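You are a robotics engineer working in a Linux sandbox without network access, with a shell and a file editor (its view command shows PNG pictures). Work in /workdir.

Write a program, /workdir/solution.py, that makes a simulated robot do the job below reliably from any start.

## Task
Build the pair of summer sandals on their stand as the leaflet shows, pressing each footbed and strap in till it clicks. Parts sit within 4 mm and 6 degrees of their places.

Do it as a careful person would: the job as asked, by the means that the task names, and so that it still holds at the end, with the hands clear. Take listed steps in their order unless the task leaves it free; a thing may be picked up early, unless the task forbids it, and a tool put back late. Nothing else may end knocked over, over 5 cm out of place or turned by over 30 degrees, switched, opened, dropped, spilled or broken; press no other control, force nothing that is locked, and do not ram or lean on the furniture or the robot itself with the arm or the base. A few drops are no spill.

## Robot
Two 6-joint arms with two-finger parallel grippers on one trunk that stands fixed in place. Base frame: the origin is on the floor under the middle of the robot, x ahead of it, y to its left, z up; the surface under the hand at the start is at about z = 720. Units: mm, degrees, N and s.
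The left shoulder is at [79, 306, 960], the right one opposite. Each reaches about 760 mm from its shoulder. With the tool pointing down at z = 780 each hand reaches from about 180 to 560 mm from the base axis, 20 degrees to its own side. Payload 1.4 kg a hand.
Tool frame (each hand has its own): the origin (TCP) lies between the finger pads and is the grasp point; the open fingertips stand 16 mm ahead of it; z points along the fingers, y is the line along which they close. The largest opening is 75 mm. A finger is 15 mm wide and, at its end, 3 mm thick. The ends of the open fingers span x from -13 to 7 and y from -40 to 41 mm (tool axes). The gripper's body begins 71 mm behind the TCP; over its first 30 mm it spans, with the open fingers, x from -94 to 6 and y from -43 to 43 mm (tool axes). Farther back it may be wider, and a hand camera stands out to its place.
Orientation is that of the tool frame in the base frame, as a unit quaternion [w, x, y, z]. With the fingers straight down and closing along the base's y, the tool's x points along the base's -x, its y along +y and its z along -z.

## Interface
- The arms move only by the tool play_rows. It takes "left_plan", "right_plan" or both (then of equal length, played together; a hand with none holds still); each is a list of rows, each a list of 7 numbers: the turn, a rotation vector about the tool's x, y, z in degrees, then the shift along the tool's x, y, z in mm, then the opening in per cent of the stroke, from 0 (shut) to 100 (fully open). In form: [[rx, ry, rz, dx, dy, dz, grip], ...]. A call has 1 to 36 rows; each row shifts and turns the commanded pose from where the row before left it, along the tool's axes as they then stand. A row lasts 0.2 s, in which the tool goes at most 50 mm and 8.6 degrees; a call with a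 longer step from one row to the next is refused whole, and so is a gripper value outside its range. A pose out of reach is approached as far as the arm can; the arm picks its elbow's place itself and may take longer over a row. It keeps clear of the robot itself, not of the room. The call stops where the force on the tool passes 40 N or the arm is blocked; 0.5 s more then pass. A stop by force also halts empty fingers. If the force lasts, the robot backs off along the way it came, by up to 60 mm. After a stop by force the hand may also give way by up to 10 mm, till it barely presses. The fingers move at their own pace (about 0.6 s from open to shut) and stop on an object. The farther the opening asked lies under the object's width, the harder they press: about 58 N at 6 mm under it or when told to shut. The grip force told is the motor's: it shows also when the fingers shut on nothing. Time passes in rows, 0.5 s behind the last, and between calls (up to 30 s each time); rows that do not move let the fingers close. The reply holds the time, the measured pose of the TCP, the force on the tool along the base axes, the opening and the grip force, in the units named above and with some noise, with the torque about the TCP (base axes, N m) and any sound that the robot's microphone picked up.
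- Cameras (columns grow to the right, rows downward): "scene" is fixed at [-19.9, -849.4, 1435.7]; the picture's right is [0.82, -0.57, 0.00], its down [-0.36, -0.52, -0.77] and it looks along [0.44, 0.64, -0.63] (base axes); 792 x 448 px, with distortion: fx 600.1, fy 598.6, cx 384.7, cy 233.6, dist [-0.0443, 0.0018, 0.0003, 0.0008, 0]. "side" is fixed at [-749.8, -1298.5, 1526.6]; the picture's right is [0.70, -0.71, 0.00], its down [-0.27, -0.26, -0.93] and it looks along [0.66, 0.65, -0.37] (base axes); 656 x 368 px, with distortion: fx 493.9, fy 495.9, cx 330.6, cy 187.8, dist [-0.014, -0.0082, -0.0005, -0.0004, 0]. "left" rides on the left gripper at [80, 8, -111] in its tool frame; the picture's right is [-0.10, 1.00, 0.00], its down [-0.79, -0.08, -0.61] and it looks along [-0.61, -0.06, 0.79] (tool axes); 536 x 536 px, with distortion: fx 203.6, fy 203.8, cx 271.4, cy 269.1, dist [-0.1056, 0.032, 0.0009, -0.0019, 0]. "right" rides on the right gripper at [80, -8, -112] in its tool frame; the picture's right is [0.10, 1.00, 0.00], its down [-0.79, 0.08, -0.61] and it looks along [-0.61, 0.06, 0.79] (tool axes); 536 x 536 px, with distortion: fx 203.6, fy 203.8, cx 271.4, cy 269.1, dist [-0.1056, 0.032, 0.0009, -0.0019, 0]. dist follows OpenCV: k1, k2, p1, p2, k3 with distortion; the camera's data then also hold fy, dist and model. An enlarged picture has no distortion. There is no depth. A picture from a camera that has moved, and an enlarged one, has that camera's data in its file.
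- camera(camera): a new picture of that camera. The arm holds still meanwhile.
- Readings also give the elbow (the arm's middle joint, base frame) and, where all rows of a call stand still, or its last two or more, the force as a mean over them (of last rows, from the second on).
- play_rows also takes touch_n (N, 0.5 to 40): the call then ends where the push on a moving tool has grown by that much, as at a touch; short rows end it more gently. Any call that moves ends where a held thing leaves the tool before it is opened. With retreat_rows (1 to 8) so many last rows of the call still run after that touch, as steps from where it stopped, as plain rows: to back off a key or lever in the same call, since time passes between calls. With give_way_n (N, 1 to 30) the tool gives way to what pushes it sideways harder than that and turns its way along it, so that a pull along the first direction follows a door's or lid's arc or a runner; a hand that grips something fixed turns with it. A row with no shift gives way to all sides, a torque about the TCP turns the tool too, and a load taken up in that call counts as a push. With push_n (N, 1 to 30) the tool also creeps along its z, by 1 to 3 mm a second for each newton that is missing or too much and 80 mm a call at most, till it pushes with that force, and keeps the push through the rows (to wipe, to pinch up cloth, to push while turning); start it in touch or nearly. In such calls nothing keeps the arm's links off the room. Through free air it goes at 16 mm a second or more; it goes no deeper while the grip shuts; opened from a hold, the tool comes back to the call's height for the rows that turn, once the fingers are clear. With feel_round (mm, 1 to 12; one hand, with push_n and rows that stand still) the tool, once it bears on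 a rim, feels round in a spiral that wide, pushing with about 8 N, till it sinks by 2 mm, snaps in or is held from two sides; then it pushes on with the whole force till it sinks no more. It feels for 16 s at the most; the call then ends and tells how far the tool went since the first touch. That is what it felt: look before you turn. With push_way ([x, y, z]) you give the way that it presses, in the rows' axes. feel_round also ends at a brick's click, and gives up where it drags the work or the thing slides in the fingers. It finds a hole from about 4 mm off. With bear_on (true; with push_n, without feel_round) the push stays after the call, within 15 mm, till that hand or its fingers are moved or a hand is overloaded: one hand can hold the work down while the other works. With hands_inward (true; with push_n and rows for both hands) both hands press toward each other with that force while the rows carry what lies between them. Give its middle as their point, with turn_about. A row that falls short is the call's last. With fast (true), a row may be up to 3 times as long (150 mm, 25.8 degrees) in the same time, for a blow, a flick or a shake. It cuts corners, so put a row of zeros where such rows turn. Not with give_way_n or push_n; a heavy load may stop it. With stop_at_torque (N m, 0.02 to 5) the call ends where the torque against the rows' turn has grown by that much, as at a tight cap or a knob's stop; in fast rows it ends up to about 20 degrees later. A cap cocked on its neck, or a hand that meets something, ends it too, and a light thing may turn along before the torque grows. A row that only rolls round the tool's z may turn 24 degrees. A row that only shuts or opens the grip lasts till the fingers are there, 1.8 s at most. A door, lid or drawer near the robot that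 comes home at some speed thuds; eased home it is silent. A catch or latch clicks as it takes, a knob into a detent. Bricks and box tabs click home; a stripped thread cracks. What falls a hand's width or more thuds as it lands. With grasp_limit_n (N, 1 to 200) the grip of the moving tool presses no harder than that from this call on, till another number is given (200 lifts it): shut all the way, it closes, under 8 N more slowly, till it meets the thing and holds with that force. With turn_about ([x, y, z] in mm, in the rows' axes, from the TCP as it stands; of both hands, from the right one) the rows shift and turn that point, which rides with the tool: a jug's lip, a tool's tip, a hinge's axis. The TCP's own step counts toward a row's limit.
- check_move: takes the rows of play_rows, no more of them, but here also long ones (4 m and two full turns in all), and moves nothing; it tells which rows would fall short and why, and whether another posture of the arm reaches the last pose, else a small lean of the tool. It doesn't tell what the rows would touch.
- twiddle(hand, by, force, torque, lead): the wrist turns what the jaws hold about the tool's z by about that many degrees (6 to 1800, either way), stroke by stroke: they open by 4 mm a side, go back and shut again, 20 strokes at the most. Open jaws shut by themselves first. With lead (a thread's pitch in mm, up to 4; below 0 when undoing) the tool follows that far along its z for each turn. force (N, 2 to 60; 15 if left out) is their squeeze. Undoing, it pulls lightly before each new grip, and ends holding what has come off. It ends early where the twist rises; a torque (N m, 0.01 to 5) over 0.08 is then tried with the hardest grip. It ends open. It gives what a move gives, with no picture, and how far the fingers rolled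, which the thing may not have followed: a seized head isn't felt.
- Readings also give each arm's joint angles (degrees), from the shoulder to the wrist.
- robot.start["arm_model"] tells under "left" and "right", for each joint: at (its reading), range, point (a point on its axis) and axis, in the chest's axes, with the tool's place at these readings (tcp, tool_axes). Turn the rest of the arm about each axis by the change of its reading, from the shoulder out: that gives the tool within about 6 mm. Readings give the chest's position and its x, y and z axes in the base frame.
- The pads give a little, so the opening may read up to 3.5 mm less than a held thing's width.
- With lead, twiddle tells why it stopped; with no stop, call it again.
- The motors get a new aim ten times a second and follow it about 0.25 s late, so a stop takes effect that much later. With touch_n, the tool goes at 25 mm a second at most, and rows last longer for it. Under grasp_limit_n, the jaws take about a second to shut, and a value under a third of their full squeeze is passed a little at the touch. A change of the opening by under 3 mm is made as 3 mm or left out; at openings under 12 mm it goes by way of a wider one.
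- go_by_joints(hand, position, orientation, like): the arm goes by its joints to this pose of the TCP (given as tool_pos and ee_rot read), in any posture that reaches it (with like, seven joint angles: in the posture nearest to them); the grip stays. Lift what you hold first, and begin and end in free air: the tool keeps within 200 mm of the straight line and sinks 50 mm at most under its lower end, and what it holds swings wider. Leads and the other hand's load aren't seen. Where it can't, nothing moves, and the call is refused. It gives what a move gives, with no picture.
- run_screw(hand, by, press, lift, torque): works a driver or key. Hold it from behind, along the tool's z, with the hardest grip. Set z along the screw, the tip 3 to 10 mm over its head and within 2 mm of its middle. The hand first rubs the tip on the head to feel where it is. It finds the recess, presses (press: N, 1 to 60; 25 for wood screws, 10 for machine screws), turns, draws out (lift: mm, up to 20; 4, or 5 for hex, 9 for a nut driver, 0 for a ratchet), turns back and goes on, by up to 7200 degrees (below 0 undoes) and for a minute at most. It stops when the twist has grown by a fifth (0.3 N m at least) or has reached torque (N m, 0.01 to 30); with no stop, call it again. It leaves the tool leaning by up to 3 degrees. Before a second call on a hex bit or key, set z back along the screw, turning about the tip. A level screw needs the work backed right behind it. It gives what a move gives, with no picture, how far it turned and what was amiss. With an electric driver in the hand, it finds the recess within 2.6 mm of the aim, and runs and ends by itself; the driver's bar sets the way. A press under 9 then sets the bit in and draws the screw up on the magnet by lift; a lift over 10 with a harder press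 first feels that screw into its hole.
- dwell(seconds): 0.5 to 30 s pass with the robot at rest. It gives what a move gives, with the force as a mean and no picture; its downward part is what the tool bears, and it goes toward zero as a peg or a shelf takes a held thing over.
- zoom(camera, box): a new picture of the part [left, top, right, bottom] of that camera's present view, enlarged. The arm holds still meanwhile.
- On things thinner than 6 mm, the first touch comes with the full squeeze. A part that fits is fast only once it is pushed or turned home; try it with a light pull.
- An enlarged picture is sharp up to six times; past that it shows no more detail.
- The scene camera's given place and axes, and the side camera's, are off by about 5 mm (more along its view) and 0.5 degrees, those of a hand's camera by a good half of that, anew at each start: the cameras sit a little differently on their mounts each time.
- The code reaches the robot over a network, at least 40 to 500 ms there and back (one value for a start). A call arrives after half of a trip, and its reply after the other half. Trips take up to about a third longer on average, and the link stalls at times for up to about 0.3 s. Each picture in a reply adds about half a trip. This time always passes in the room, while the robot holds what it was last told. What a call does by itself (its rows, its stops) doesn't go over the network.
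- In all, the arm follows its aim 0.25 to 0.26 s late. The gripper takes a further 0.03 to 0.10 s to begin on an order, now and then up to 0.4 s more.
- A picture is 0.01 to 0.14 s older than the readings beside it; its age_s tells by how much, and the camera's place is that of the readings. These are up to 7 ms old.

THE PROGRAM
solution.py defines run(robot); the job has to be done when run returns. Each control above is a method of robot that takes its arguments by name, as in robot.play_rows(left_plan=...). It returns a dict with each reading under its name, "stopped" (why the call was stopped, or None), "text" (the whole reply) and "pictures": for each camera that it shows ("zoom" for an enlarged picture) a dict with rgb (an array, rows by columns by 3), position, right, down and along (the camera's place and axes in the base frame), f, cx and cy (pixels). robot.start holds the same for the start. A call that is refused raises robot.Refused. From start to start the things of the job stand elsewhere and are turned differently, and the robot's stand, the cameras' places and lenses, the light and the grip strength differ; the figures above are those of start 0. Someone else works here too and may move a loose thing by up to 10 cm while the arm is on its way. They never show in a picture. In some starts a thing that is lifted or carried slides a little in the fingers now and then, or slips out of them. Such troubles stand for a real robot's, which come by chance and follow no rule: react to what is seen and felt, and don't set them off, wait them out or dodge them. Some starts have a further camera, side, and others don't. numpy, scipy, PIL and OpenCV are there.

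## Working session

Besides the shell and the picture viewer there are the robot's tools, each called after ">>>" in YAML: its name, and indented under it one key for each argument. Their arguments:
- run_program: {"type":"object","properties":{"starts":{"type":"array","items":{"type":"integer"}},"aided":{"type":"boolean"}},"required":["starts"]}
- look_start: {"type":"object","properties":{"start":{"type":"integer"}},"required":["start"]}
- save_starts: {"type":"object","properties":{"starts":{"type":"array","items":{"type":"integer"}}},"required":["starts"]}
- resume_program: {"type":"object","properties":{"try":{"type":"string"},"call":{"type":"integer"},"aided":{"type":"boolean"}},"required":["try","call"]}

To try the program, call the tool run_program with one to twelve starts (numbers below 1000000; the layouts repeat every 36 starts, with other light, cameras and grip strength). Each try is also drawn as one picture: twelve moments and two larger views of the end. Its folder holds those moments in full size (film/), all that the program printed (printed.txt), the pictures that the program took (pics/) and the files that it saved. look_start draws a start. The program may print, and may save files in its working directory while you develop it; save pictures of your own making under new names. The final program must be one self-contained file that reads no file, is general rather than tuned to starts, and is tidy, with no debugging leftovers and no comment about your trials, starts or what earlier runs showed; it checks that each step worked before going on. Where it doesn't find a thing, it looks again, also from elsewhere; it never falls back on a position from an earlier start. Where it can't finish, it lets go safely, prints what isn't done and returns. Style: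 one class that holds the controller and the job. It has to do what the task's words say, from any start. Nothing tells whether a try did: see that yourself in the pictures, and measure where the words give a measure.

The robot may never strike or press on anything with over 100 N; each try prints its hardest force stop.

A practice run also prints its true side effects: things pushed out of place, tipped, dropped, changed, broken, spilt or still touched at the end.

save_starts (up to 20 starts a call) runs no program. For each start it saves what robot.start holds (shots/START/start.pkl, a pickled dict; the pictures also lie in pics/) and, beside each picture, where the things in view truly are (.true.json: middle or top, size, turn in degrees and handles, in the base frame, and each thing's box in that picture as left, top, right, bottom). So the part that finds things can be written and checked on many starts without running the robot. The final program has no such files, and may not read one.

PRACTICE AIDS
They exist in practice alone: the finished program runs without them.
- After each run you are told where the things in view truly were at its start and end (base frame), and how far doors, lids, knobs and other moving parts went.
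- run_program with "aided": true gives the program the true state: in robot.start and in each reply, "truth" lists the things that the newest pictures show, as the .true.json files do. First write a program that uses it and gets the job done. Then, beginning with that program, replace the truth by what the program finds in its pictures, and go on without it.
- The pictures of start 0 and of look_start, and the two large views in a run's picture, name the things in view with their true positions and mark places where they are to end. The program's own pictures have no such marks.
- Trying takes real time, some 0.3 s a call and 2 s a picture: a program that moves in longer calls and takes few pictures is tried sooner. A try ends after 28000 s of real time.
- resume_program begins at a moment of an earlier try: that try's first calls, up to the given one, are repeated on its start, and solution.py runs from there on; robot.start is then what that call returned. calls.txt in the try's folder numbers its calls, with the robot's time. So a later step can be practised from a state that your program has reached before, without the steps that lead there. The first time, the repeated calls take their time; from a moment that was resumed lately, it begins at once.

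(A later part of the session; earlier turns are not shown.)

```bash
cd /workdir && cat src/g_job.py
```

```text
    # ------------------------------------------------------------------------- handling

    def take(self, arm, part, held):
        """Grips a part and lifts it."""
        def tool(distance):
            return self.where(part) @ at(*(held.away * distance)) @ held.T
        self.park(self.other(arm))
        self.travel(arm, tool(HOVER), STROKE)
        self.doubt(part, (1, 1, 1, 1, 1, 1))
        part.sure = False
        if not self.look(arm, part):
            raise RuntimeError(f"the {part.name} isn't where it was")
        if not self.can_take(arm, part, self.where(part), held, self.scene([part]), -0.8):
            raise RuntimeError(f"there is no room for the fingers at the {part.name}")
        arm.grip = 100 * held.opening / STROKE
        self.slide(arm, tool(22))
        self.settle(arm, tool(22), 1.5, 3)
        if self.slide(arm, tool(1), 6, touch_n=8) and apart(self.tool(arm), tool(0))[1] > 4:
            raise RuntimeError(f"the fingers met something on their way to the {part.name}")
        self.settle(arm, tool(0), 1.3, 3)
        slip = numbers(inv(tool(0)) @ self.tool(arm)) * (0, 1, 0, 1, 0, 1)
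        self.set_opening(arm, 0)
        if not max(held.width - 4.5, 1.2) < arm.opening < held.width + 3.5:
            self.set_opening(arm, held.opening)
            raise RuntimeError(f"the fingers missed the {part.name}")
        arm.load, arm.held, part.sure = part, held, True
        self.assume(part, inv(held.square @ step(slip)), (1.5, 1.5, 1.5, 1, 0.7, 1), arm)
        self.withdraw(arm, (0, 0, 40), 6)
        self.doubt(part, 0.5 * SLIDE)
        self.look(arm, part)

    def watch(self, eyes, part, base, slide):
        """Looks with these arms at a held part and at what it goes into."""
        self.doubt(part, slide * SLIDE)
        if not any([self.look(eye, base) for eye in eyes]):
            self.stand.sure = base.sure = False
            raise RuntimeError(f"the {base.name} isn't where it was")
        if not any([self.look(eye, part) for eye in eyes]):
            raise RuntimeError(f"can't see how the {part.name} sits in the fingers")

    def put(self, arm, goal):
        """Brings the held part down to its goal, with the other hand's camera on a seat, and lets go."""
        part, seat = arm.load, goal.seat
        base, eyes = (seat.parent, [arm, self.other(arm)]) if seat else (self.board, [arm])
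        within = inv(self.where(base)) @ goal.T

        def tool(rise):
            return at(z=rise) @ self.where(base) @ within @ inv(self.where(part)) @ self.tool(arm)
        self.park(self.other(arm))
        self.travel(arm, tool(goal.rise + 20))
        self.doubt(part, SLIDE)
        self.look(arm, part)
        if seat:
            self.look(arm, self.stand)
            self.inspect(eyes[1], part)
            self.look(eyes[1], self.stand)
            self.watch(eyes, part, base, 0)
        T, held, scene = self.where(base) @ within, self.hold_in(arm), self.scene([part])
        if not self.can_leave(arm, T, held, scene, -2):
            raise RuntimeError(f"the {part.name} can't be put down as it is held")
        wider = max(extra for extra in (0, 6, 12) if not extra or self.can_leave(arm, T, held, scene, 1, extra))
        for attempt in range(5):
            self.slide(arm, tool(goal.rise))
            self.settle(arm, tool(goal.rise))
            if seat:
                self.watch(eyes, part, base, 0.3)
                self.settle(arm, tool(goal.rise))
            if not self.slide(arm, tool(-3), 3, touch_n=8):
                self.settle(arm, tool(-1.5), 2)
            if not seat:
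                break
            self.watch(eyes, part, base, 0.5)
            if self.has_clicked(seat) or self.is_in(part, seat, goal.height + 2.5 + attempt):
                break
        else:
            raise RuntimeError(f"the {part.name} doesn't go in")
        self.release(arm, way_out(T, held), held.opening + wider)
        if seat:
            self.assume(part, seat.T @ at(z=0 if part.kind == "platform" else 2), (2, 2, 1, 1, 1, 2), base)
        else:
            self.assume(part, self.where(base) @ within, (2, 2, 2, 2, 2, 1.5))
        part.sure = any([self.look(eye, part) for eye in eyes])

    def release(self, arm, away, opening):
        """Lets go of the load and takes the hand clear of it."""
        part, arm.load = arm.load, None
        self.assume(part, self.where(part), JUMP / 2)
        part.sure = False
        if arm.force[2] > BEARING:
            self.relax(arm)
        self.set_opening(arm, opening)
        self.withdraw(arm, CLEAR * away, 6)
        self.withdraw(arm, (0, 0, 30))
        self.set_opening(arm, STROKE)

    def has_clicked(self, seat):
        return self.clicks > seat.clicks

    def is_in(self, part, seat, height=np.inf):
        """Whether a part is so far into its seat that it needs pressing at most, and no higher than height."""
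        T, marks = inv(self.where(seat.parent) @ seat.T) @ self.where(part), np.array([(0, -110, 0), (-40, 70, 0), (40, 70, 0)])
        if part.strap:
            T, marks = T @ turned(z=180 * (T[0, 0] < 0)), np.array([(end * part.strap.half, 0, -TANG) for end in (1, -1)])
        misses, (beside, above) = np.abs(apply(T, marks) - marks), SEAT_PLAY[part.kind]
        return T[2, 2] > 0.9 and misses[:, :2].max() < beside and misses[:, 2].max() < min(above, height)

    def press(self, part, spot):
        """Presses straight down on a spot of a part with the shut fingertips. Tells whether it clicked."""
        spot, scene, options = apply(self.where(part), spot), self.scene([part], keep_out=True), []
        for arm, yaw, lean in product(self.arms, range(-80, 81, 20), range(-10, 51, 10)):
            T = tip_at(turned(z=yaw) @ turned(y=180 - lean), spot, (0, 0, -1))
            room = self.solve(arm, at(z=[25, 0]) @ T)[1].min()
            if room > 3:
                options.append((40 / room + (lean / 20) ** 2 + apart(self.tool(arm), T)[1] / 300, arm, T))
        for _, arm, T in sorted(options, key=lambda option: option[0]):
            if self.is_free(arm, at(z=[25, -7]) @ T, 0, scene, 1):
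                break
        else:
            raise RuntimeError(f"no hand gets at the {part.name}")
        T = inv(self.where(part)) @ T
        self.park(self.other(arm))
        self.travel(arm, at(z=30) @ self.where(part) @ T, STROKE if arm.grip > 90 else None)
        self.look(arm, self.stand)
        self.look(arm, part)
        T, clicks, arm.grip = self.where(part) @ T, self.clicks, 0
        self.slide(arm, at(z=8) @ T, 4)
        self.settle(arm, at(z=8) @ T, 2, 3)
        self.slide(arm, T, 4)
        q = joints(arm.hand, arm.command)[0]
        heights = links(arm.hand, q + 0.01 * np.eye(7, 6, -1))[-1][:, 2] @ (0, 0, 15.5, 1)
        give = (heights[0] - heights[1:]) / np.radians(0.01) / 1000 / JOINT_STIFFNESS
        for force in range(8, 50, 5):
            # Each soft joint is aimed past the spot by what it gives, so that the push goes straight down.
            stopped = self.play(arm, links(arm.hand, q + np.outer((force - 2.5, force, force), give))[-1])
            if stopped or self.clicks > clicks or arm.force[2] > 33 or norm((self.tool(arm) - T)[:2, 3]) > 9:
                break
        self.play(arm, links(arm.hand, q + np.outer((0.5 * force, 0), give))[-1])
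        self.slide(arm, at(z=25) @ T)
        return self.clicks > clicks

    def back_off(self):
        """Takes the hands off whatever they are at."""
        for arm in self.arms:
            self.relax(arm)
            tool = self.tool(arm)
            if self.room_for(arm, tool, arm.opening, self.scene([arm.load]), enough=20) < 20:
                if arm.load is None:
                    self.withdraw(arm, -30 * tool[:3, 2])
                self.withdraw(arm, (0, 0, 35))

    # ------------------------------------------------------------------------- the job

    def advance(self, part, seat):
        """Does the next thing toward getting a part into its seat."""
        in_hand = any(arm.load is part for arm in self.arms)
        if self.has_clicked(seat) and not in_hand:
            self.assume(part, seat.T, [0.3] * 6, seat.parent)
            part.sure, part.seat, seat.done = True, seat, True
            return
        for thing in self.things:
            if not thing.sure:
                self.locate(thing)
        if not in_hand and self.is_in(part, seat) and part.presses < 3:
            if part.kind == "platform":
                self.assume(part, inv(self.where(self.stand)) @ self.where(part), (0.2, 0.2, 0.5, 1, 1, 0.3), self.stand)
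                part.seat, seat.done = seat, True
                return
            part.presses += 1
            spot = (0, 0, part.strap.rise + STRAP_WALL / 2) if part.strap else (0, (-20, 50, -70)[part.presses - 1], FOOTBED_TOP)
            if not self.press(part, spot):
                part.sure = False
                raise RuntimeError(f"the {part.name} didn't click")
            return
        move = self.plan(part, seat)
        if move is None:
            part.sure = in_hand
            raise RuntimeError(f"no way to bring the {part.name} to its place")
        if in_hand:
            part.presses = 0
            self.put(move.arm, move.goal)
        else:
            move.held.cost += 2
            self.take(move.arm, part, move.held)

    def set_down(self):
        """Lays whatever is held on a free place."""
        for arm in self.arms:
            move = self.plan(arm.load, None) if arm.load is not None else None
            if move:
                self.put(arm, move.goal)

    def mount(self, part, seat):
        """Gets a part into its seat, and starts over from what is seen whenever something goes wrong."""
        troubles, seat.clicks = 0, self.clicks
        for _ in range(40):
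            try:
                if troubles % 4 == 3:
                    self.set_down()
                self.advance(part, seat)
            except (RuntimeError, self.robot.Refused) as trouble:
                print(f"{seat.side} sandal: {trouble}")
                troubles += 1
                self.back_off()
            if seat.done:
                return
            if troubles == 14:
                break
        raise RuntimeError(f"gave up on the {part.name}")

    def build(self):
        try:
            self.survey()
            for seats in self.steps:
                while not all(seat.done for seat in seats):
                    self.mount(*self.choose([seat for seat in seats if not seat.done]))
        except (RuntimeError, self.robot.Refused) as trouble:
            print(f"Stopping: {trouble}")
        self.back_off()
        self.set_down()
        for arm in self.arms:
            self.park(arm)
        missing = [f"{seat.name} ({seat.side} sandal)" for seats in self.steps for seat in seats if not seat.done]
        print("Not done: " + ", ".join(missing) if missing else "Both sandals are built.")


def run(robot):
    SandalBuilder(robot).build()
```

```bash
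cd /workdir && cat src/a_geometry.py src/b_shapes.py
```

```text
"""Builds a pair of summer sandals on their stand with two arms and their hand cameras."""
from functools import lru_cache
from itertools import chain, islice, permutations, product, tee
from types import SimpleNamespace as Record

import cv2
import numpy as np
from scipy.spatial.transform import Rotation

# ----------------------------------------------------------------------------- poses (mm, degrees)


def pose(turn=(0, 0, 0), shift=(0, 0, 0)):
    """The 4 x 4 pose of a rotation vector and a shift; both may be stacks."""
    turn, shift = np.broadcast_arrays(np.asarray(turn, float), np.asarray(shift, float))
    T = np.zeros(turn.shape[:-1] + (4, 4))
    matrices = Rotation.from_rotvec(np.radians(turn).reshape(-1, 3)).as_matrix()
    T[..., :3, :3] = matrices.reshape(turn.shape + (3,))
    T[..., :3, 3] = shift
    T[..., 3, 3] = 1
    return T


def at(x=0, y=0, z=0):
    return pose(shift=np.stack(np.broadcast_arrays(x, y, z), -1))


def turned(x=0, y=0, z=0):
    return pose(np.stack(np.broadcast_arrays(x, y, z), -1))


def step(v):
    """The pose of six numbers, the turn first."""
    v = np.asarray(v, float)
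    return pose(v[..., :3], v[..., 3:])


def numbers(T):
    """The reverse of step."""
    turn = Rotation.from_matrix(T[..., :3, :3].reshape(-1, 3, 3)).as_rotvec(degrees=True)
    return np.concatenate([turn.reshape(T.shape[:-2] + (3,)), T[..., :3, 3]], -1)


inv = np.linalg.inv
norm = np.linalg.norm


def apply(T, points):
    return np.asarray(points, float) @ np.swapaxes(T[..., :3, :3], -1, -2) + (
        T[..., None, :3, 3] if T.ndim > 2 else T[:3, 3])


def unit(v):
    return v / (norm(v, axis=-1, keepdims=True) + 1e-12)


def between(A, B, parts):
    """Poses on the straight way from A to B, at these fractions of it."""
    return A @ step(np.multiply.outer(parts, numbers(inv(A) @ B)))


def apart(A, B):
    """The angle and the distance between two poses."""
    v = numbers(inv(A) @ B)
    return norm(v[..., :3], axis=-1), norm(v[..., 3:], axis=-1)


# ----------------------------------------------------------------------------- the arms

SIDE = {"left": 1, "right": -1}
JOINT_LOW = np.array([-148, -88, 2, -88, 2, -118.0])
JOINT_HIGH = np.array([173, 118, 175, 88, 178, 118.0])
UPPER_ARM, FOREARM = 264, np.hypot(245, 60)
FLANGE = pose((0, 180, 0), (-44, 0, -166.3))


def links(hand, q):
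    """The frames of the six links and of the tool at the joint angles q (the shoulder's first)."""
    s, q = SIDE[hand], np.moveaxis(np.asarray(q, float), -1, 0)
    frames = [at(60, 300 * s, 960) @ turned(z=-s * q[0])]
    for link in (at(20) @ turned(y=q[1]), at(z=264) @ turned(y=q[2] - 90), at(245, 0, 60) @ turned(y=q[3] - 90),
                 at(z=-74) @ turned(x=s * (q[4] - 90)), turned(z=s * q[5]), FLANGE):
        frames.append(frames[-1] @ link)
    return frames


def joints(hand, T):
    """The joint angles for tool poses, and the room left to the nearest limit (below 0: out of reach)."""
    s, x, z = SIDE[hand], T[..., :3, 0], T[..., :3, 2]
    wrist = T[..., :3, 3] - 44 * x - 166.3 * z - (60, 300 * s, 960)
    yaw = np.arctan2(wrist[..., 1], wrist[..., 0])
    c, n = np.cos(yaw), np.sin(yaw)
    z_out, z_side = z[..., 0] * c + z[..., 1] * n, z[..., 1] * c - z[..., 0] * n
    x_out, x_side = x[..., 0] * c + x[..., 1] * n, x[..., 1] * c - x[..., 0] * n
    pitch, swing = np.arctan2(-z_out, -z[..., 2]), np.arcsin(np.clip(z_side, -1, 1))
    out = np.hypot(wrist[..., 0], wrist[..., 1]) - 20 + 74 * np.sin(pitch)
    up = wrist[..., 2] + 74 * np.cos(pitch)
    span = np.hypot(out, up)
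    bend = np.arccos(np.clip((span ** 2 - UPPER_ARM ** 2 - FOREARM ** 2) / (2 * UPPER_ARM * FOREARM), -1, 1))
    shoulder = np.arctan2(out, up) - np.arctan2(FOREARM * np.sin(bend), UPPER_ARM + FOREARM * np.cos(bend))
    elbow = bend + np.arctan2(60, 245)
    roll = np.arctan2(-x_side * np.cos(swing) - (x_out * np.sin(pitch) + x[..., 2] * np.cos(pitch)) * np.sin(swing),
                      x[..., 2] * np.sin(pitch) - x_out * np.cos(pitch))
    q = np.degrees(np.stack([-s * yaw, shoulder, elbow, (pitch - shoulder - elbow) % (2 * np.pi) - np.pi,
                             np.pi / 2 + s * swing, s * roll], -1))
    return q, np.minimum(np.minimum(q - JOINT_LOW, JOINT_HIGH - q).min(-1), (UPPER_ARM + FOREARM - span) / 1.5)


# ----------------------------------------------------------------------------- shapes, made of six-sided cells

FELT, TABLE, WOOD, PRINT, CORK, SOLE, TAN, BRASS, SHINE, RED, WHITE, BLUE, GREY, OTHER = range(14)
FACES = np.array([[0, 1, 2, 3], [4, 5, 6, 7], [0, 1, 5, 4], [1, 2, 6, 5], [2, 3, 7, 6], [3, 0, 4, 7]])


def along_edges(starts, ends, spacing):
    """Evenly spaced points on line segments, and the segments' directions there."""
    starts, ends = starts.reshape(-1, 3), ends.reshape(-1, 3)
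    counts = np.round(norm(ends - starts, axis=1) / spacing + 0.2).astype(int)
    index = np.repeat(np.arange(len(counts)), counts)
    parts = (np.arange(len(index)) - np.repeat(np.cumsum(counts) - counts, counts) + 0.5) / counts[index]
    return starts[index] + (ends - starts)[index] * parts[:, None], unit(ends - starts)[index]


def loft(sections, material, spacing=None, ribs=False):
    """A solid through a row of quadrilaterals; with a spacing, its edges are looked for in pictures."""
    sections = np.asarray(sections, float)
    corners = np.concatenate([sections[:-1], sections[1:]], 1)
    faces, centres = corners[:, FACES], corners.mean(1)
    normals = unit(np.cross(faces[:, :, 2] - faces[:, :, 0], faces[:, :, 3] - faces[:, :, 1]))
    normals *= np.sign(((faces.mean(2) - centres[:, None]) * normals).sum(-1))[..., None]
    rings = sections if ribs else sections[[0, -1]]
    points, tangents = along_edges(np.concatenate([sections[:-1], rings]),
                                   np.concatenate([sections[1:], np.roll(rings, 1, 1)]), spacing or 1e9)
    return Record(corners=corners, centres=centres, radii=norm(corners - centres[:, None], axis=2).max(1),
                  normals=normals, offsets=(normals * faces.mean(2)).sum(-1), points=points, tangents=tangents,
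                  materials=np.full(len(corners), material))


def join(shapes):
    shapes = list(shapes)
    return Record(**{key: np.concatenate([vars(s)[key] for s in shapes]) for key in vars(shapes[0])})


def placed(shape, T):
    normals = shape.normals @ T[:3, :3].T
    return Record(**{**vars(shape), "corners": apply(T, shape.corners), "centres": apply(T, shape.centres),
                     "normals": normals, "offsets": shape.offsets + normals @ T[:3, 3],
                     "points": apply(T, shape.points), "tangents": shape.tangents @ T[:3, :3].T})


def block(x, y, levels, material, spacing=None):
    """An upright block about (x, y); each level gives a height and the half sizes there."""
    signs = ((-1, -1), (1, -1), (1, 1), (-1, 1))
    return loft([[(x + i * a, y + j * b, z) for i, j in signs] for z, a, b in levels], material, spacing)


def resting(shape, turn):
    """The pose in which a shape that is turned like this just touches z = 0."""
    return at(z=-apply(turn, shape.corners)[..., 2].min()) @ turn


def cast(shape, rays):
    """Depth, material and normal where rays from the origin first meet a shape."""
    i, j = np.nonzero((shape.centres ** 2).sum(1) - (rays @ shape.centres.T) ** 2 < shape.radii ** 2)
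    rate = np.einsum("pkj,pj->pk", shape.normals[j], rays[i]) + 1e-12
    depths = shape.offsets[j] / rate
    entries = np.where(rate < 0, depths, -np.inf)
    entry = entries.max(1)
    hits = np.nonzero((entry < np.where(rate > 0, depths, np.inf).min(1)) & (entry > 0))[0]
    hits = hits[np.argsort(-entry[hits])]
    depth, material, normal = np.full(len(rays), 1e4), np.full(len(rays), OTHER), np.zeros((len(rays), 3))
    depth[i[hits]], material[i[hits]] = entry[hits], shape.materials[j[hits]]
    normal[i[hits]] = shape.normals[j[hits], entries[hits].argmax(1)]
    return depth, material, normal


def clearance(shape, points, radii=0.0, enough=20.0):
    """How far a set of balls stays off a shape."""
    radii = np.broadcast_to(radii, points.shape[:-1]).ravel()
    points = points.reshape(-1, 3)
    room = (radii.max() + enough)
    near = np.nonzero((shape.corners.min(1) < points.max(0) + room).all(1)
                      & (shape.corners.max(1) > points.min(0) - room).all(1))[0]
    centres = shape.centres[near]
    squares = (points ** 2).sum(1)[:, None] - 2 * points @ centres.T + (centres ** 2).sum(1)
    i, j = np.nonzero(squares < (shape.radii[near] + radii[:, None] + enough) ** 2)
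    gaps = (np.einsum("pkj,pj->pk", shape.normals[near[j]], points[i]) - shape.offsets[near[j]]).max(1)
    gaps = np.maximum(gaps, np.sqrt(np.abs(squares[i, j])) - shape.radii[near[j]])
    return (gaps - radii[i]).min(initial=enough)


# The sole of the right sandal from heel to toe: y, x of its inner side, x of its outer side.
SOLE_OUTLINE = np.array([
    (-117.4, -7.9, 10.8), (-111.3, -18.3, 20.1), (-105.5, -23.1, 24.8), (-95, -27.5, 29.3), (-83, -29.6, 31.0),
    (-60, -26.0, 30.2), (-40, -23.1, 29.7), (-24, -21.9, 29.7), (-12, -23.6, 30.6), (5, -29.2, 33.5),
    (20, -35.2, 36.9), (33, -40.7, 40.4), (42, -43.0, 41.0), (60, -45.1, 38.9), (78, -47.7, 35.9),
    (89.6, -45.5, 29.2), (99.5, -42.1, 21.7), (109.7, -35.3, 9.6), (115.5, -27.1, -0.8), (117.3, -21.9, -5.6)])
PINS = ((30.7, -83.5), (101, -83.5), (36.5, -107), (96, -107), (16.5, 97.5), (96, 98.7))
TABLE_Z, FELT_Z = 720, 729
STAND_TOP, SANDAL_OFFSET = 14, 65
PLATFORM_TOP, RECESS_FLOOR, SOCKET_TOP, SOCKET_FLOOR = 24, 20, 20.2, 6
FOOTBED_TOP, FOOTBED_INSET = 12, 4
TANG, STRAP_WIDTH, STRAP_WALL = 17.0, 19.9, 2.6
# For each strap: the x and y of its middle in the right sandal, half its span, and its arch's height.
STRAPS = {
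    "red": Record(x=-6.55, y=81.15, half=46.75, rise=33.5, material=RED),
    "white": Record(x=-0.75, y=38.95, half=48.75, rise=50.3, material=WHITE),
    "blue": Record(x=2.9, y=-7.3, half=38.15, rise=71.0, material=BLUE)}
# A finger from its tip to its root: z, x of its front and back edges, y of its inner and outer faces.
FINGER = np.array([(16, 6, -3.7, 0, 2.5), (14.8, 6, -7, 0, 3.1), (-11, 6.5, -29, 0.7, 7.3),
                   (-26, 6.7, -42, 1.6, 13.2), (-38, 6, -54, 1.5, 17), (-48, 6, -72, 1.7, 20),
                   (-55, 6, -90, 2, 22), (-71, 6, -94, 2, 24)])


def sole_ring(mirror, inset, z):
    """The sole's outline, drawn in by inset: up its outer side and down its inner side."""
    y, inner, outer = SOLE_OUTLINE.T
    ring = np.concatenate([np.c_[outer, y], np.c_[inner, y][::-1]])
    normals = unit(np.roll(ring, -1, 0) - ring) @ [[0, -1], [1, 0]]
    mitres = normals + np.roll(normals, 1, 0)
    ring = ring - inset * mitres / (mitres * normals).sum(1, keepdims=True)
    return np.c_[ring * (mirror, 1), np.full(len(ring), z)]


def sole_slab(mirror, lower, upper, material, spacing=None):
    """A layer in the sole's shape; lower and upper give the inset and the height of its faces."""
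    low, high, n = sole_ring(mirror, *lower), sole_ring(mirror, *upper), len(SOLE_OUTLINE)
    return loft(np.stack([low[:n], high[:n], high[::-1][:n], low[::-1][:n]], 1), material, spacing)


def top_edges(shape):
    """The shape with only the edges on its top to be looked for."""
    on_top = shape.points[:, 2] > shape.corners[..., 2].max() - 0.01
    return Record(**{**vars(shape), "points": shape.points[on_top], "tangents": shape.tangents[on_top]})


def stand_shape():
    shapes = [block(0, 0, [(0, 131, 131), (STAND_TOP - 1.2, 131, 131)], WOOD, 9),
              block(0, 0, [(STAND_TOP - 1.2, 131, 131), (STAND_TOP, 129.8, 129.8)], WOOD)]
    for mirror in (1, -1):
        mark = top_edges(sole_slab(mirror, (0, STAND_TOP - 0.5), (0, STAND_TOP + 0.02), PRINT, 9))
        shapes.append(placed(mark, at(mirror * SANDAL_OFFSET)))
        shapes += [block(mirror * x, y, [(STAND_TOP, 3.7, 3.7), (STAND_TOP + 9, 2.2, 2.2)], BRASS) for x, y in PINS]
    return join(shapes)


def socket_shape():
    """A brass socket; what is looked for is the shiny ring round its mouth, but for the rounded corners."""
    shapes = [block(0, 0, [(2, 5, 10.9), (SOCKET_TOP - 0.4, 5, 10.9)], BRASS)]
    for a, b, top, material in ((5, 10.9, SOCKET_TOP, SHINE), (3.7, 9.65, SOCKET_TOP + 0.02, BRASS)):
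        shapes.append(top_edges(block(0, 0, [(SOCKET_TOP - 0.4, a, b), (top, a, b)], material, 5)))
    return join(shapes)


def platform_shape(mirror):
    rim = np.stack([sole_ring(mirror, *corner) for corner in
                    ((-0.2, RECESS_FLOOR), (-0.2, PLATFORM_TOP), (1.4, PLATFORM_TOP), (3.3, RECESS_FLOOR))], 1)
    shapes = [sole_slab(mirror, (-0.2, 0), (-0.2, 4.7), SOLE, 7),
              sole_slab(mirror, (-0.2, 4.7), (-0.2, RECESS_FLOOR), CORK),
              top_edges(loft(np.concatenate([rim, rim[:1]]), CORK, 7))]
    return join(shapes + [placed(socket_shape(), at(mirror * strap.x + end * strap.half, strap.y))
                          for strap in STRAPS.values() for end in (1, -1)])


def footbed_shape(mirror):
    return join([sole_slab(mirror, (FOOTBED_INSET + 1.3, 0), (FOOTBED_INSET, 1.3), TAN, 5),
                 sole_slab(mirror, (FOOTBED_INSET, 1.3), (FOOTBED_INSET, 10.2), TAN),
                 sole_slab(mirror, (FOOTBED_INSET, 10.2), (FOOTBED_INSET + 1.8, FOOTBED_TOP), TAN, 5)])


def arch(strap, count):
    """Points and outward normals of the middle of a strap's wall; x runs along its span, z up from the tangs."""
    angles = np.linspace(0, np.pi, 2001)
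    line = np.c_[strap.half * np.sign(np.cos(angles)) * np.abs(np.cos(angles)) ** 0.8,
                 0 * angles, strap.rise * np.abs(np.sin(angles)) ** 0.8]
    lengths = np.r_[0, np.cumsum(norm(np.diff(line, axis=0), axis=1))]
    index = np.minimum(np.searchsorted(lengths, np.linspace(0, lengths[-1], count)), len(line) - 1)
    return line[index], np.cross((0, 1, 0), unit(np.gradient(line, axis=0)))[index]


def strap_shape(strap):
    line, normals = arch(strap, 25)
    sections = [line + normals * i * STRAP_WALL / 2 + (0, j * STRAP_WIDTH / 2, 0)
                for i, j in ((1, 1), (1, -1), (-1, -1), (-1, 1))]
    levels = [(-TANG, 0.7, 6.8), (1.2 - TANG, 1.35, 7.4), (0, 1.35, 7.4)]
    return join([loft(np.stack(sections, 1), strap.material, 4, ribs=True)]
                + [block(end * strap.half, 0, levels, BRASS, 2.5) for end in (1, -1)])


def gripper_shape(opening, spacing=None):
    shapes = [block(-44, 0, [(-101, 50, 43), (-71, 50, 43)], GREY)]
    for side in (1, -1):
        sections = np.array([[(x, side * (opening / 2 + y), z) for x, y in
                              ((front, inner), (front, outer), (back, outer), (back, inner))]
                             for z, front, back, inner, outer in FINGER])
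        shapes += [loft(sections[:4], GREY, spacing), loft(sections[3:], GREY)]
    return join(shapes)


def board_shape():
    """The felt board with its strap holders; the origin lies on the felt."""
    shapes = [block(0, 0, [(-9, 440, 165), (-0.1, 440, 165)], WOOD, 25), block(0, 0, [(-1, 435, 160), (0, 435, 160)], FELT, 25)]
    for side in (1, -1):
        for end in (1, -1):
            shapes += [block(side * x + end * STRAPS[name].half, -135, [(0, 7, 11), (8, 7, 11)], WOOD)
                       for name, x in (("blue", 255), ("white", 380))]
            shapes.append(block(side * 418, 45 + end * STRAPS["red"].half, [(0, 11, 7), (8, 11, 7)], WOOD))
    return join(shapes)


def heap_shape(places):
    """A dome over these places of the table, for a heap of cloth."""
    centre, angles = places.mean(0), np.linspace(0, 2 * np.pi, 25)
    ways = np.c_[np.cos(angles), np.sin(angles)]
    directions = unit(places - centre)
    radii = [norm(places - centre, axis=1)[directions @ way > 0.996].max(initial=20) for way in ways]
    profile = ((0.05, 0), (1, 0), (0.8, 70), (0.05, 125))
    return loft([[(*(centre + part * radius * way), TABLE_Z + z) for part, z in profile]
                 for radius, way in zip(radii, ways)], OTHER)


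def limb_balls(hand, q, camera):
    """Balls that cover the arm from the elbow to the gripper's motor, with the camera and its stick."""
    frames = links(hand, q)
    stick = np.linspace((-15, 0, -150), camera, 9)
    groups = ((frames[2], np.linspace((0, 0, 0), (245, 0, 60), 7), 45), (frames[3], [(0, 0, -37), (45, 0, -74)], 40),
              (frames[6], np.linspace((-44, 0, -112), (-44, 0, -166), 4), 33), (frames[6], stick[:-1], 10),
              (frames[6], stick[-1:], 20))
    return (np.concatenate([apply(T, centres) for T, centres, _ in groups], -2),
            np.concatenate([[radius] * len(centres) for _, centres, radius in groups]))


@lru_cache
def gripper_balls(opening):
    """Points over the skin of the gripper, dense at the fingertips, and the room to keep round each."""
    body, *fingers = gripper_shape(opening).corners
    grid = np.array([(x, y, z) for x in np.linspace(-94, 6, 8) for y in np.linspace(-43, 43, 7) for z in (-71, -101)])
    fingers = np.array(fingers)
    points = np.concatenate([along_edges(fingers[:, :4], fingers[:, 4:], 3.5)[0], fingers[:, :4].reshape(-1, 3), grid,
                             along_edges(fingers[:, :4], np.roll(fingers[:, :4], 1, 1), 9)[0]])
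    return points, np.clip(-points[:, 2] / 50, 0, 1.5)


# ----------------------------------------------------------------------------- ways to hold the parts


def hold(T, width, gap, away, cost, skew=np.eye(4)):
    """A tool pose in a part's frame, the width held, the play to open by, and the way that the hand comes from.

    With a skew the hand comes at the part askew, and the part turns square to the fingers as they shut.
    """
    return Record(T=skew @ T, square=T, width=width, opening=width + gap, away=np.array(away, float), cost=cost)


def way_out(T, held):
    """The way, level or straight up, in which the hand leaves a part that it has put down at T."""
    away = T[:3, :3] @ held.away
    return unit(away * ((0, 0, 1) if away[2] > 0.7 else (1, 1, 0)))


def tip_at(attitude, point, direction):
    """The tool pose of this attitude whose fingertips reach just as far as point, along direction."""
    tips = apply(attitude, [(6, 0, 15.5), (-4.6, 0, 15.5)])
    middle = tips.mean(0)
    return at(*(point - middle - np.asarray(direction) * ((tips - middle) @ direction).max())) @ attitude


def sole_holds(mirror, inset, level, stations):
    """Across a sole's narrow part, with the fingertips level above its underside."""
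    holds = []
    for rank, y in enumerate(stations):
        inner, outer = (np.interp([y - 8, y + 8], SOLE_OUTLINE[:, 0], SOLE_OUTLINE[:, k]) for k in (1, 2))
        middle, width = mirror * (inner + outer) / 2, (outer - inner).mean() - 2 * inset
        point = np.array([middle.mean(), y, level])
        for yaw, lean in product((90, -90), range(-21, 57, 7)):
            attitude = turned(z=yaw - np.degrees((middle[1] - middle[0]) / 16)) @ turned(y=180 - lean)
            T, cost = tip_at(attitude, point, (0, 0, -1)), rank + (lean / 25) ** 2
            holds += [hold(T, width, 18, (0, 0, 1), cost), hold(T, width, 9, (0, 0, 1), cost + 2)]
            if lean > 40:
                holds += [hold(T, width, 21, (0, 0, 1), cost + 10 + abs(skew) / 2, at(*point) @ turned(z=skew) @ at(*-point))
                          for skew in (-16, -9, 9, 16)]
    return holds


def strap_holds(strap):
    """From above by the two edges of the crown, or from either side by the faces of the wall."""
    holds = []
    for half_turn in (turned(), turned(z=180)):
        for lean in range(-45, 46, 15):
            T = half_turn @ at(z=strap.rise) @ turned(y=180 - lean) @ at(5, 0, -4)
            holds.append(hold(T, STRAP_WIDTH, 14, (0, 0, 1), (lean / 30) ** 2))
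        line, normals = arch(strap, 13)
        for k, flip, swing, depth in product((6, 1, 3, 9, 11), (1, -1), range(-15, 56, 10), (6, 2)):
            wall = np.eye(4)
            wall[:3, :3] = np.c_[np.cross(flip * normals[k], (0, 1, 0)), flip * normals[k], (0, 1, 0)]
            point = line[k] + (0, depth, 0) + wall[:3, 0] * 6 * np.tan(np.radians(18 - swing))
            holds.append(hold(half_turn @ tip_at(wall @ turned(y=-swing), point, (0, 1, 0)), STRAP_WALL, 18,
                              -half_turn[:3, 1], 1 + ((swing - 15) / 25) ** 2 + 2 * (depth < 4) + (k != 6)))
    return holds
```

```bash
cd /workdir && cat src/c_vision.py
```

```text
# ----------------------------------------------------------------------------- fitting shapes to pictures

COLOURS = np.array([(64, 92, 99), (152, 125, 95), (170, 138, 96), (104, 82, 64), (180, 152, 115), (150, 148, 140),
                    (195, 165, 118), (125, 98, 42), (255, 235, 150), (150, 38, 48), (180, 180, 177), (48, 62, 125),
                    (46, 46, 46), (120, 115, 110)])
# Brightness and two hues from logarithms of red, green and blue. Shade changes the first, so it counts little.
TONE_AXES = np.array([[0.13, 0.13, 0.13], [0.7, 0, -0.7], [-0.5, 1.0, -0.5]], np.float32)


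def tones(rgb):
    return np.log(np.asarray(rgb, np.float32) + 14) @ TONE_AXES.T


PALETTE = tones(COLOURS)


def picture(data):
    """What is kept of a picture; pure black stands for parts that weren't seen."""
    unseen = cv2.morphologyEx((data["rgb"].max(2) == 0).astype(np.uint8), cv2.MORPH_OPEN, np.ones((9, 9)))
    return Record(tones=tones(data["rgb"]), f=data["f"], centre=np.array([data["cx"], data["cy"]]) - 0.5,
                  seen=np.pad(cv2.dilate(unseen, np.ones((7, 7)))[2:-2, 2:-2] == 0, 2), slopes={})


def lens_matrix(data):
    return np.array([[data["f"], 0, data["cx"] - 0.5], [0, data.get("fy", data["f"]), data["cy"] - 0.5], [0, 0, 1]])


def pixels(pic, points):
    return points[..., :2] / np.maximum(points[..., 2:], 5) * pic.f + pic.centre


def lookup(image, uv):
    u = np.clip(uv[..., 0] + 0.5, 0, image.shape[1] - 1).astype(np.int32)
    v = np.clip(uv[..., 1] + 0.5, 0, image.shape[0] - 1).astype(np.int32)
    return image.reshape((-1,) + image.shape[2:]).take(v * image.shape[1] + u, axis=0)


def crossways(points, tangents):
    """The normals, in the picture, of edges given in the camera's frame."""
    along = unit(tangents[..., :2] - points[..., :2] / np.maximum(points[..., 2:], 5) * tangents[..., 2:])
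    return np.stack([along[..., 1], -along[..., 0]], -1)


def visible_edges(pic, shape, Z, around):
    """The edges that a shape at Z shows among the things around it, with the change of tone to expect."""
    own = placed(shape, Z)
    scene = join([own, around])
    sight = np.cross(own.tangents, unit(own.points))
    index = np.nonzero(lookup(pic.seen, pixels(pic, own.points)) & (norm(sight, axis=1) > 0.3))[0]
    points, aside = own.points[index], 0.15 * unit(sight[index])
    (depth_a, stuff_a, normal_a), (depth_b, stuff_b, normal_b) = (cast(scene, unit(points + s * aside)) for s in (1, -1))
    contrast = PALETTE[stuff_a] - PALETTE[stuff_b]
    signed = (norm(contrast, axis=1) > 0.17) & (stuff_a != OTHER) & (stuff_b != OTHER)
    drawn = signed | (stuff_a != stuff_b) | (np.abs(depth_a - depth_b) > 6) | ((normal_a * normal_b).sum(1) < 0.5)
    keep = drawn & (np.abs(np.minimum(depth_a, depth_b) - norm(points, axis=1)) < 1.5)
    contrast = np.where(signed[:, None], unit(contrast), (1, 0, 0))
    return Record(points=shape.points[index[keep]], tangents=shape.tangents[index[keep]], signed=signed[keep],
                  contrast=contrast[keep].astype(np.float32), weights=np.where(signed[keep], 1, 0.35))


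def edge_scores(pic, edges, poses, blur):
    """For each pose, how much of the edges lies on changes of tone that run their way."""
    if blur not in pic.slopes:
        soft = cv2.GaussianBlur(pic.tones, (0, 0), blur)
        pic.slopes[blur] = np.stack([cv2.Sobel(soft, -1, 1, 0), cv2.Sobel(soft, -1, 0, 1)], -1) * (blur * 0.3)
    pick = slice(None, None, len(edges.points) // 200 + 1)
    points = apply(poses, edges.points[pick]).astype(np.float32)
    normals = crossways(points, (edges.tangents[pick] @ np.swapaxes(poses[:, :3, :3], 1, 2)).astype(np.float32))
    uv = pixels(pic, points)
    slope = (lookup(pic.slopes[blur], uv) * edges.contrast[pick, :, None]).sum(2)
    across = slope[..., 0] * normals[..., 0] + slope[..., 1] * normals[..., 1]
    along = np.abs(slope[..., 0] * normals[..., 1] - slope[..., 1] * normals[..., 0])
    across = np.where(edges.signed[pick], across, np.abs(across))
    fits = np.maximum(across - along, 0) / (np.abs(across) + along + np.where(edges.signed[pick], 0.06, 0.03))
    return (fits * lookup(pic.seen, uv)) @ edges.weights[pick] / edges.weights[pick].sum()


def find_edges(pic, edges, Z, reach):
    """Where each edge point shows in the picture, up to about reach pixels off; its normal; how clear it is."""
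    points = apply(Z, edges.points)
    uv, normals = pixels(pic, points), crossways(points, edges.tangents @ Z[:3, :3].T)
    offsets = np.arange(-2 * reach - 2, 2 * reach + 2.1, 0.5)
    soft, profiles = cv2.GaussianBlur(pic.tones, (0, 0), 0.8), 0
    for aside in (-3, -1.5, 0, 1.5, 3):
        grid = (uv + aside * normals[:, ::-1] * (1, -1))[:, None] + offsets[:, None] * normals[:, None]
        profiles += cv2.remap(soft, grid.astype(np.float32), None, cv2.INTER_LINEAR, borderMode=cv2.BORDER_REPLICATE)
    slopes = np.gradient(np.einsum("nkc,nc->nk", profiles / 5, edges.contrast), 0.5, axis=1)
    slopes = np.where(edges.signed[:, None], slopes, np.abs(slopes))
    before, here, after = slopes[:, :-2], slopes[:, 1:-1], slopes[:, 2:]
    peaks = np.where((here >= before) & (here > after), np.maximum(here, 0), 0)
    best = np.arange(len(uv)), (peaks * np.exp(-0.5 * (offsets[1:-1] / reach) ** 2)).argmax(1)
    vertex = 0.25 * (before - after)[best] / np.minimum((before - 2 * here + after)[best], -1e-9)
    clear = np.clip((peaks[best] - 0.006) / np.where(edges.signed, 0.02, 0.012), 0, 1)
    return uv + (offsets[1:-1][best[1]] + np.clip(vertex, -0.25, 0.25))[:, None] * normals, normals, clear


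def search(pic, edges, Z, covariance, rng):
    """The best fitting pose near Z, by sampling ever more finely round the best ones so far."""
    root = np.linalg.cholesky(covariance)
    draws = rng.normal(size=(1200, 6))
    draws[0] = 0
    shifts = pixels(pic, apply(Z @ step(draws[:60] @ root.T), edges.points[::5]))
    spread = np.sqrt(((shifts - shifts[0]) ** 2).sum(-1).mean())
    for blur in (12, 8, 6, 4, 3, 2, 1.5):
        if blur <= max(spread * 0.6, 2):
            scores = edge_scores(pic, edges, Z @ step(draws @ root.T), blur) - 0.003 * (draws ** 2).sum(1)
            best = draws[np.argsort(-scores)[:16]]
            scatter = rng.normal(size=(320, 6)) * min(0.5, 1.3 * blur / spread)
            mixes = (best[rng.integers(16, size=320)] - best[rng.integers(16, size=320)]) * rng.random((320, 1)) ** 2
            draws = np.concatenate([best, np.repeat(best, 20, 0) + scatter * rng.random((320, 1)) + mixes])
    return Z @ step(best[0] @ root.T)


def fit(pic, shape, guess, covariance, around, rng):
    """Fits a shape's pose in the camera's frame. Gives the pose, what the picture tells of it, and a quality."""
    results = []
    while len(results) < 3 and not any(result.quality > 0.8 for result in results):
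        results.append(fit_once(pic, shape, guess, covariance, around, rng))
    return max(results, key=lambda result: result.quality)


def fit_once(pic, shape, guess, covariance, around, rng):
    Z, prior = guess, inv(covariance)
    edges = visible_edges(pic, shape, Z, around)
    if edges.weights.sum() > 12:
        Z = search(pic, edges, Z, covariance, rng)
    for reach in (4, 2.5, 1.5):
        edges = visible_edges(pic, shape, Z, around) if reach > 2 else edges
        if edges.weights.sum() <= 12:
            return Record(Z=guess, quality=0.0, count=0)
        found, normals, clear = find_edges(pic, edges, Z, reach)
        noise = np.hypot(0.5, 0.2 * pic.f / apply(Z, edges.points)[:, 2])
        share = min(1, 40 / edges.weights.sum())
        for _ in range(4):
            misses = ((pixels(pic, apply(Z @ step(1e-3 * np.eye(7, 6, -1)), edges.points)) - found) * normals).sum(-1)
            miss, slopes = misses[0] / noise, (misses[1:] - misses[0]) / 1e-3 / noise
            weights = share * edges.weights * clear / (1 + (miss * 2 / reach) ** 2) ** 2
            information, pull = (slopes * weights) @ slopes.T, -(slopes * weights) @ miss
            change = np.linalg.solve(information + prior, pull - prior @ numbers(inv(guess) @ Z))
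            Z = Z @ step(change)
    quality = (edges.weights * clear * np.exp(-0.5 * (miss / 1.5) ** 2)).sum() / edges.weights.sum()
    return Record(Z=Z, information=information, pull=pull - information @ change, quality=quality,
                  count=edges.weights.sum())


# ----------------------------------------------------------------------------- finding things in views from above

MAP_CORNER, MAP_SIZE = np.array([760, 720]), (630, 1440)
MAP_PLACES = MAP_CORNER - np.moveaxis(np.indices(MAP_SIZE), 0, 2)
WIDE = Record(f=400, centre=np.array([500, 600]), seen=np.pad(np.ones((800, 1000), bool), 1))
NOTHING = block(0, 0, [(-20, 1, 1), (-10, 1, 1)], OTHER)


def bump(near, spread):
    """A bell round a place, over the pixels of a view from above."""
    return np.exp(-0.5 * (((MAP_PLACES - near) / spread) ** 2).sum(2))


def disc(size):
    return cv2.getStructuringElement(cv2.MORPH_ELLIPSE, (size, size))


def covered(view, corners, border):
    """The pixels of a view that cells with these corners cover."""
    mask = np.zeros(MAP_SIZE, np.uint8)
    for outline in np.clip(pixels(view, apply(inv(view.camera), corners)), -5000, 5000):
        cv2.fillConvexPoly(mask, cv2.convexHull(outline.astype(np.int32)), 1)
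    return cv2.dilate(mask, disc(border)) > 0


def likeness(view, material):
    """How well each pixel's colour suits a material."""
    spread = {RED: (0.3, 0.25, 0.25), BLUE: (0.3, 0.2, 0.1), WHITE: (0.25, 0.11, 0.06), FELT: (0.25, 0.13, 0.07)}
    misses = (view.tones - PALETTE[material]) / np.float32(spread.get(material, (0.25, 0.2, 0.08)))
    return np.exp(-0.5 * (misses ** 2).sum(2)) * view.seen


def patches(view, material, gaps, least):
    """Where a view shows a material, with narrow gaps filled and narrow parts left out."""
    mask = cv2.medianBlur((likeness(view, material) > 0.25).astype(np.uint8), 5)
    return cv2.morphologyEx(cv2.morphologyEx(mask, cv2.MORPH_CLOSE, disc(gaps)), cv2.MORPH_OPEN, disc(least)) > 0


def felt_pose(votes):
    """The pose of the board whose felt takes in most of the votes in a view from above."""
    options = []
    for yaw in range(-12, 13):
        turn = cv2.getRotationMatrix2D((MAP_SIZE[1] / 2, MAP_SIZE[0] / 2), -yaw, 1)
        sums = cv2.blur(cv2.warpAffine(votes, turn, MAP_SIZE[::-1]), (870, 320), borderType=cv2.BORDER_CONSTANT)
        _, best, _, place = cv2.minMaxLoc(sums)
        options.append((best, yaw, MAP_CORNER - (cv2.invertAffineTransform(turn) @ (*place, 1))[::-1]))
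    _, yaw, place = max(options)
    return at(*place, FELT_Z) @ turned(z=yaw - 90)


def edge_field(view, blur):
    """The strength and the doubled direction of the edges near each pixel, as complex numbers."""
    if ("field", blur) not in view.slopes:
        soft = cv2.GaussianBlur(view.tones * np.float32([1.6, 1, 1]), (0, 0), 0.8)
        slopes = (cv2.Sobel(soft, -1, 1, 0) + 1j * cv2.Sobel(soft, -1, 0, 1)) / 8 * view.seen[..., None]
        doubled = (slopes ** 2).sum(2)
        parts = cv2.GaussianBlur(np.dstack([doubled.real, doubled.imag, np.abs(doubled)]).astype(np.float32), (0, 0), blur)
        view.slopes["field", blur] = (parts[..., 0] + 1j * parts[..., 1]) / (parts[..., 2] + 0.0006 / blur)
    return view.slopes["field", blur]


def distinct(poses, rating, count, gap):
    """The indices of the best rated poses that differ from each other by more than gap."""
    order = np.argsort(-rating)[:3000]
    marks = np.c_[poses[order, :2, 3], 40 * poses[order, :3, 2], 60 * np.abs(poses[order, :3, 0])]
    chosen, free = [], np.ones(len(order), bool)
    while free.any() and len(chosen) < count:
        chosen.append(free.argmax())
        free &= (norm(marks - marks[chosen[-1]], axis=1) > gap) | (poses[order, :2, 1] @ poses[order[chosen[-1]], :2, 1] < -0.5)
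    return order[chosen]


def proposals(view, thing, attitudes, floors, region, rng, count=3):
    """Likely poses of a thing in a region of a view, found by laying its top edges on those in the picture."""
    colour = likeness(view, thing.material) * region
    colours = {blur: cv2.blur(cv2.dilate(colour, disc(2 * blur + 1)), (2 * blur + 1,) * 2) for blur in (3, 2, 1)}
    odds = np.cumsum(np.abs(edge_field(view, 1)) ** 2 * colours[2] ** 3 + 1e-9, dtype=float)
    skin, found = thing.shape.centres[thing.shape.materials == thing.material], []

    def rate(poses, blur):
        Z = (inv(view.camera) @ poses).astype(np.float32)
        points = apply(Z, rim.points[some]).astype(np.float32)
        normals = crossways(points, (rim.tangents[some] @ np.swapaxes(Z[:, :3, :3], 1, 2)).astype(np.float32))
        agreement = (lookup(edge_field(view, blur), pixels(view, points)) * (normals[..., 0] - 1j * normals[..., 1]) ** 2).real
        return np.maximum(agreement.mean(1), 0) * lookup(colours[blur], pixels(view, apply(Z, skin))).mean(1)

    for attitude in attitudes if odds[-1] > 20 else ():
        rim = visible_edges(WIDE, thing.shape, at(z=420) @ turned(x=180) @ attitude, NOTHING)
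        some, pick = np.linspace(0, len(rim.points) - 1, 48).astype(int), rng.integers(len(rim.points), size=15000)
        v, u = np.unravel_index(np.searchsorted(odds, rng.random(len(pick)) * odds[-1]), MAP_SIZE)
        points, tangents = apply(attitude, rim.points)[pick], (rim.tangents @ attitude[:3, :3].T)[pick]
        yaws = rng.choice((0, 180), len(u)) - np.degrees(
            np.angle(edge_field(view, 2)[v, u]) / 2 + np.arctan2(tangents[:, 1], tangents[:, 0]))
        depths = view.camera[2, 3] - points[:, 2] - rng.choice(floors, len(u))
        rays = np.c_[(np.c_[u, v] - view.centre) / view.f, np.ones(len(u))] * depths[:, None]
        poses = at(*apply(view.camera, rays).T) @ turned(z=yaws) @ at(*-points.T) @ attitude
        for blur, size, kept in ((3, 1, 120), (3, 0.7, 60), (2, 0.5, 40), (2, 0.3, 25), (1, 0.2, 15), (1, 0, count)):
            rating = rate(poses, blur)
            best = distinct(poses, rating, kept, 14 + 20 * (1 - size))
            poses, rating = poses[best], rating[best]
            if size:
                jolts = rng.normal(size=(len(poses), 30, 6)) * size * thing.wobble
                jolts[:, 0] = 0
                centres = at(*poses[:, :3, 3].T)[:, None]
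                poses = (centres @ step(jolts) @ inv(centres) @ poses[:, None]).reshape(-1, 4, 4)
        found += zip(rating, poses)
    found.sort(key=lambda entry: -entry[0])
    return [T for score, T in found[:8] if score > max(0.12, 0.6 * found[0][0])]


# The least quality of a fit where a thing is expected, and where it is searched for.
GOOD_FIT = {"fingers": 0.4, "board": 0.3, "stand": 0.45, "platform": 0.35, "footbed": 0.4, "strap": 0.4}
SURE_FIT = {"stand": 0.6, "platform": 0.45, "footbed": 0.72, "strap": 0.4}
```

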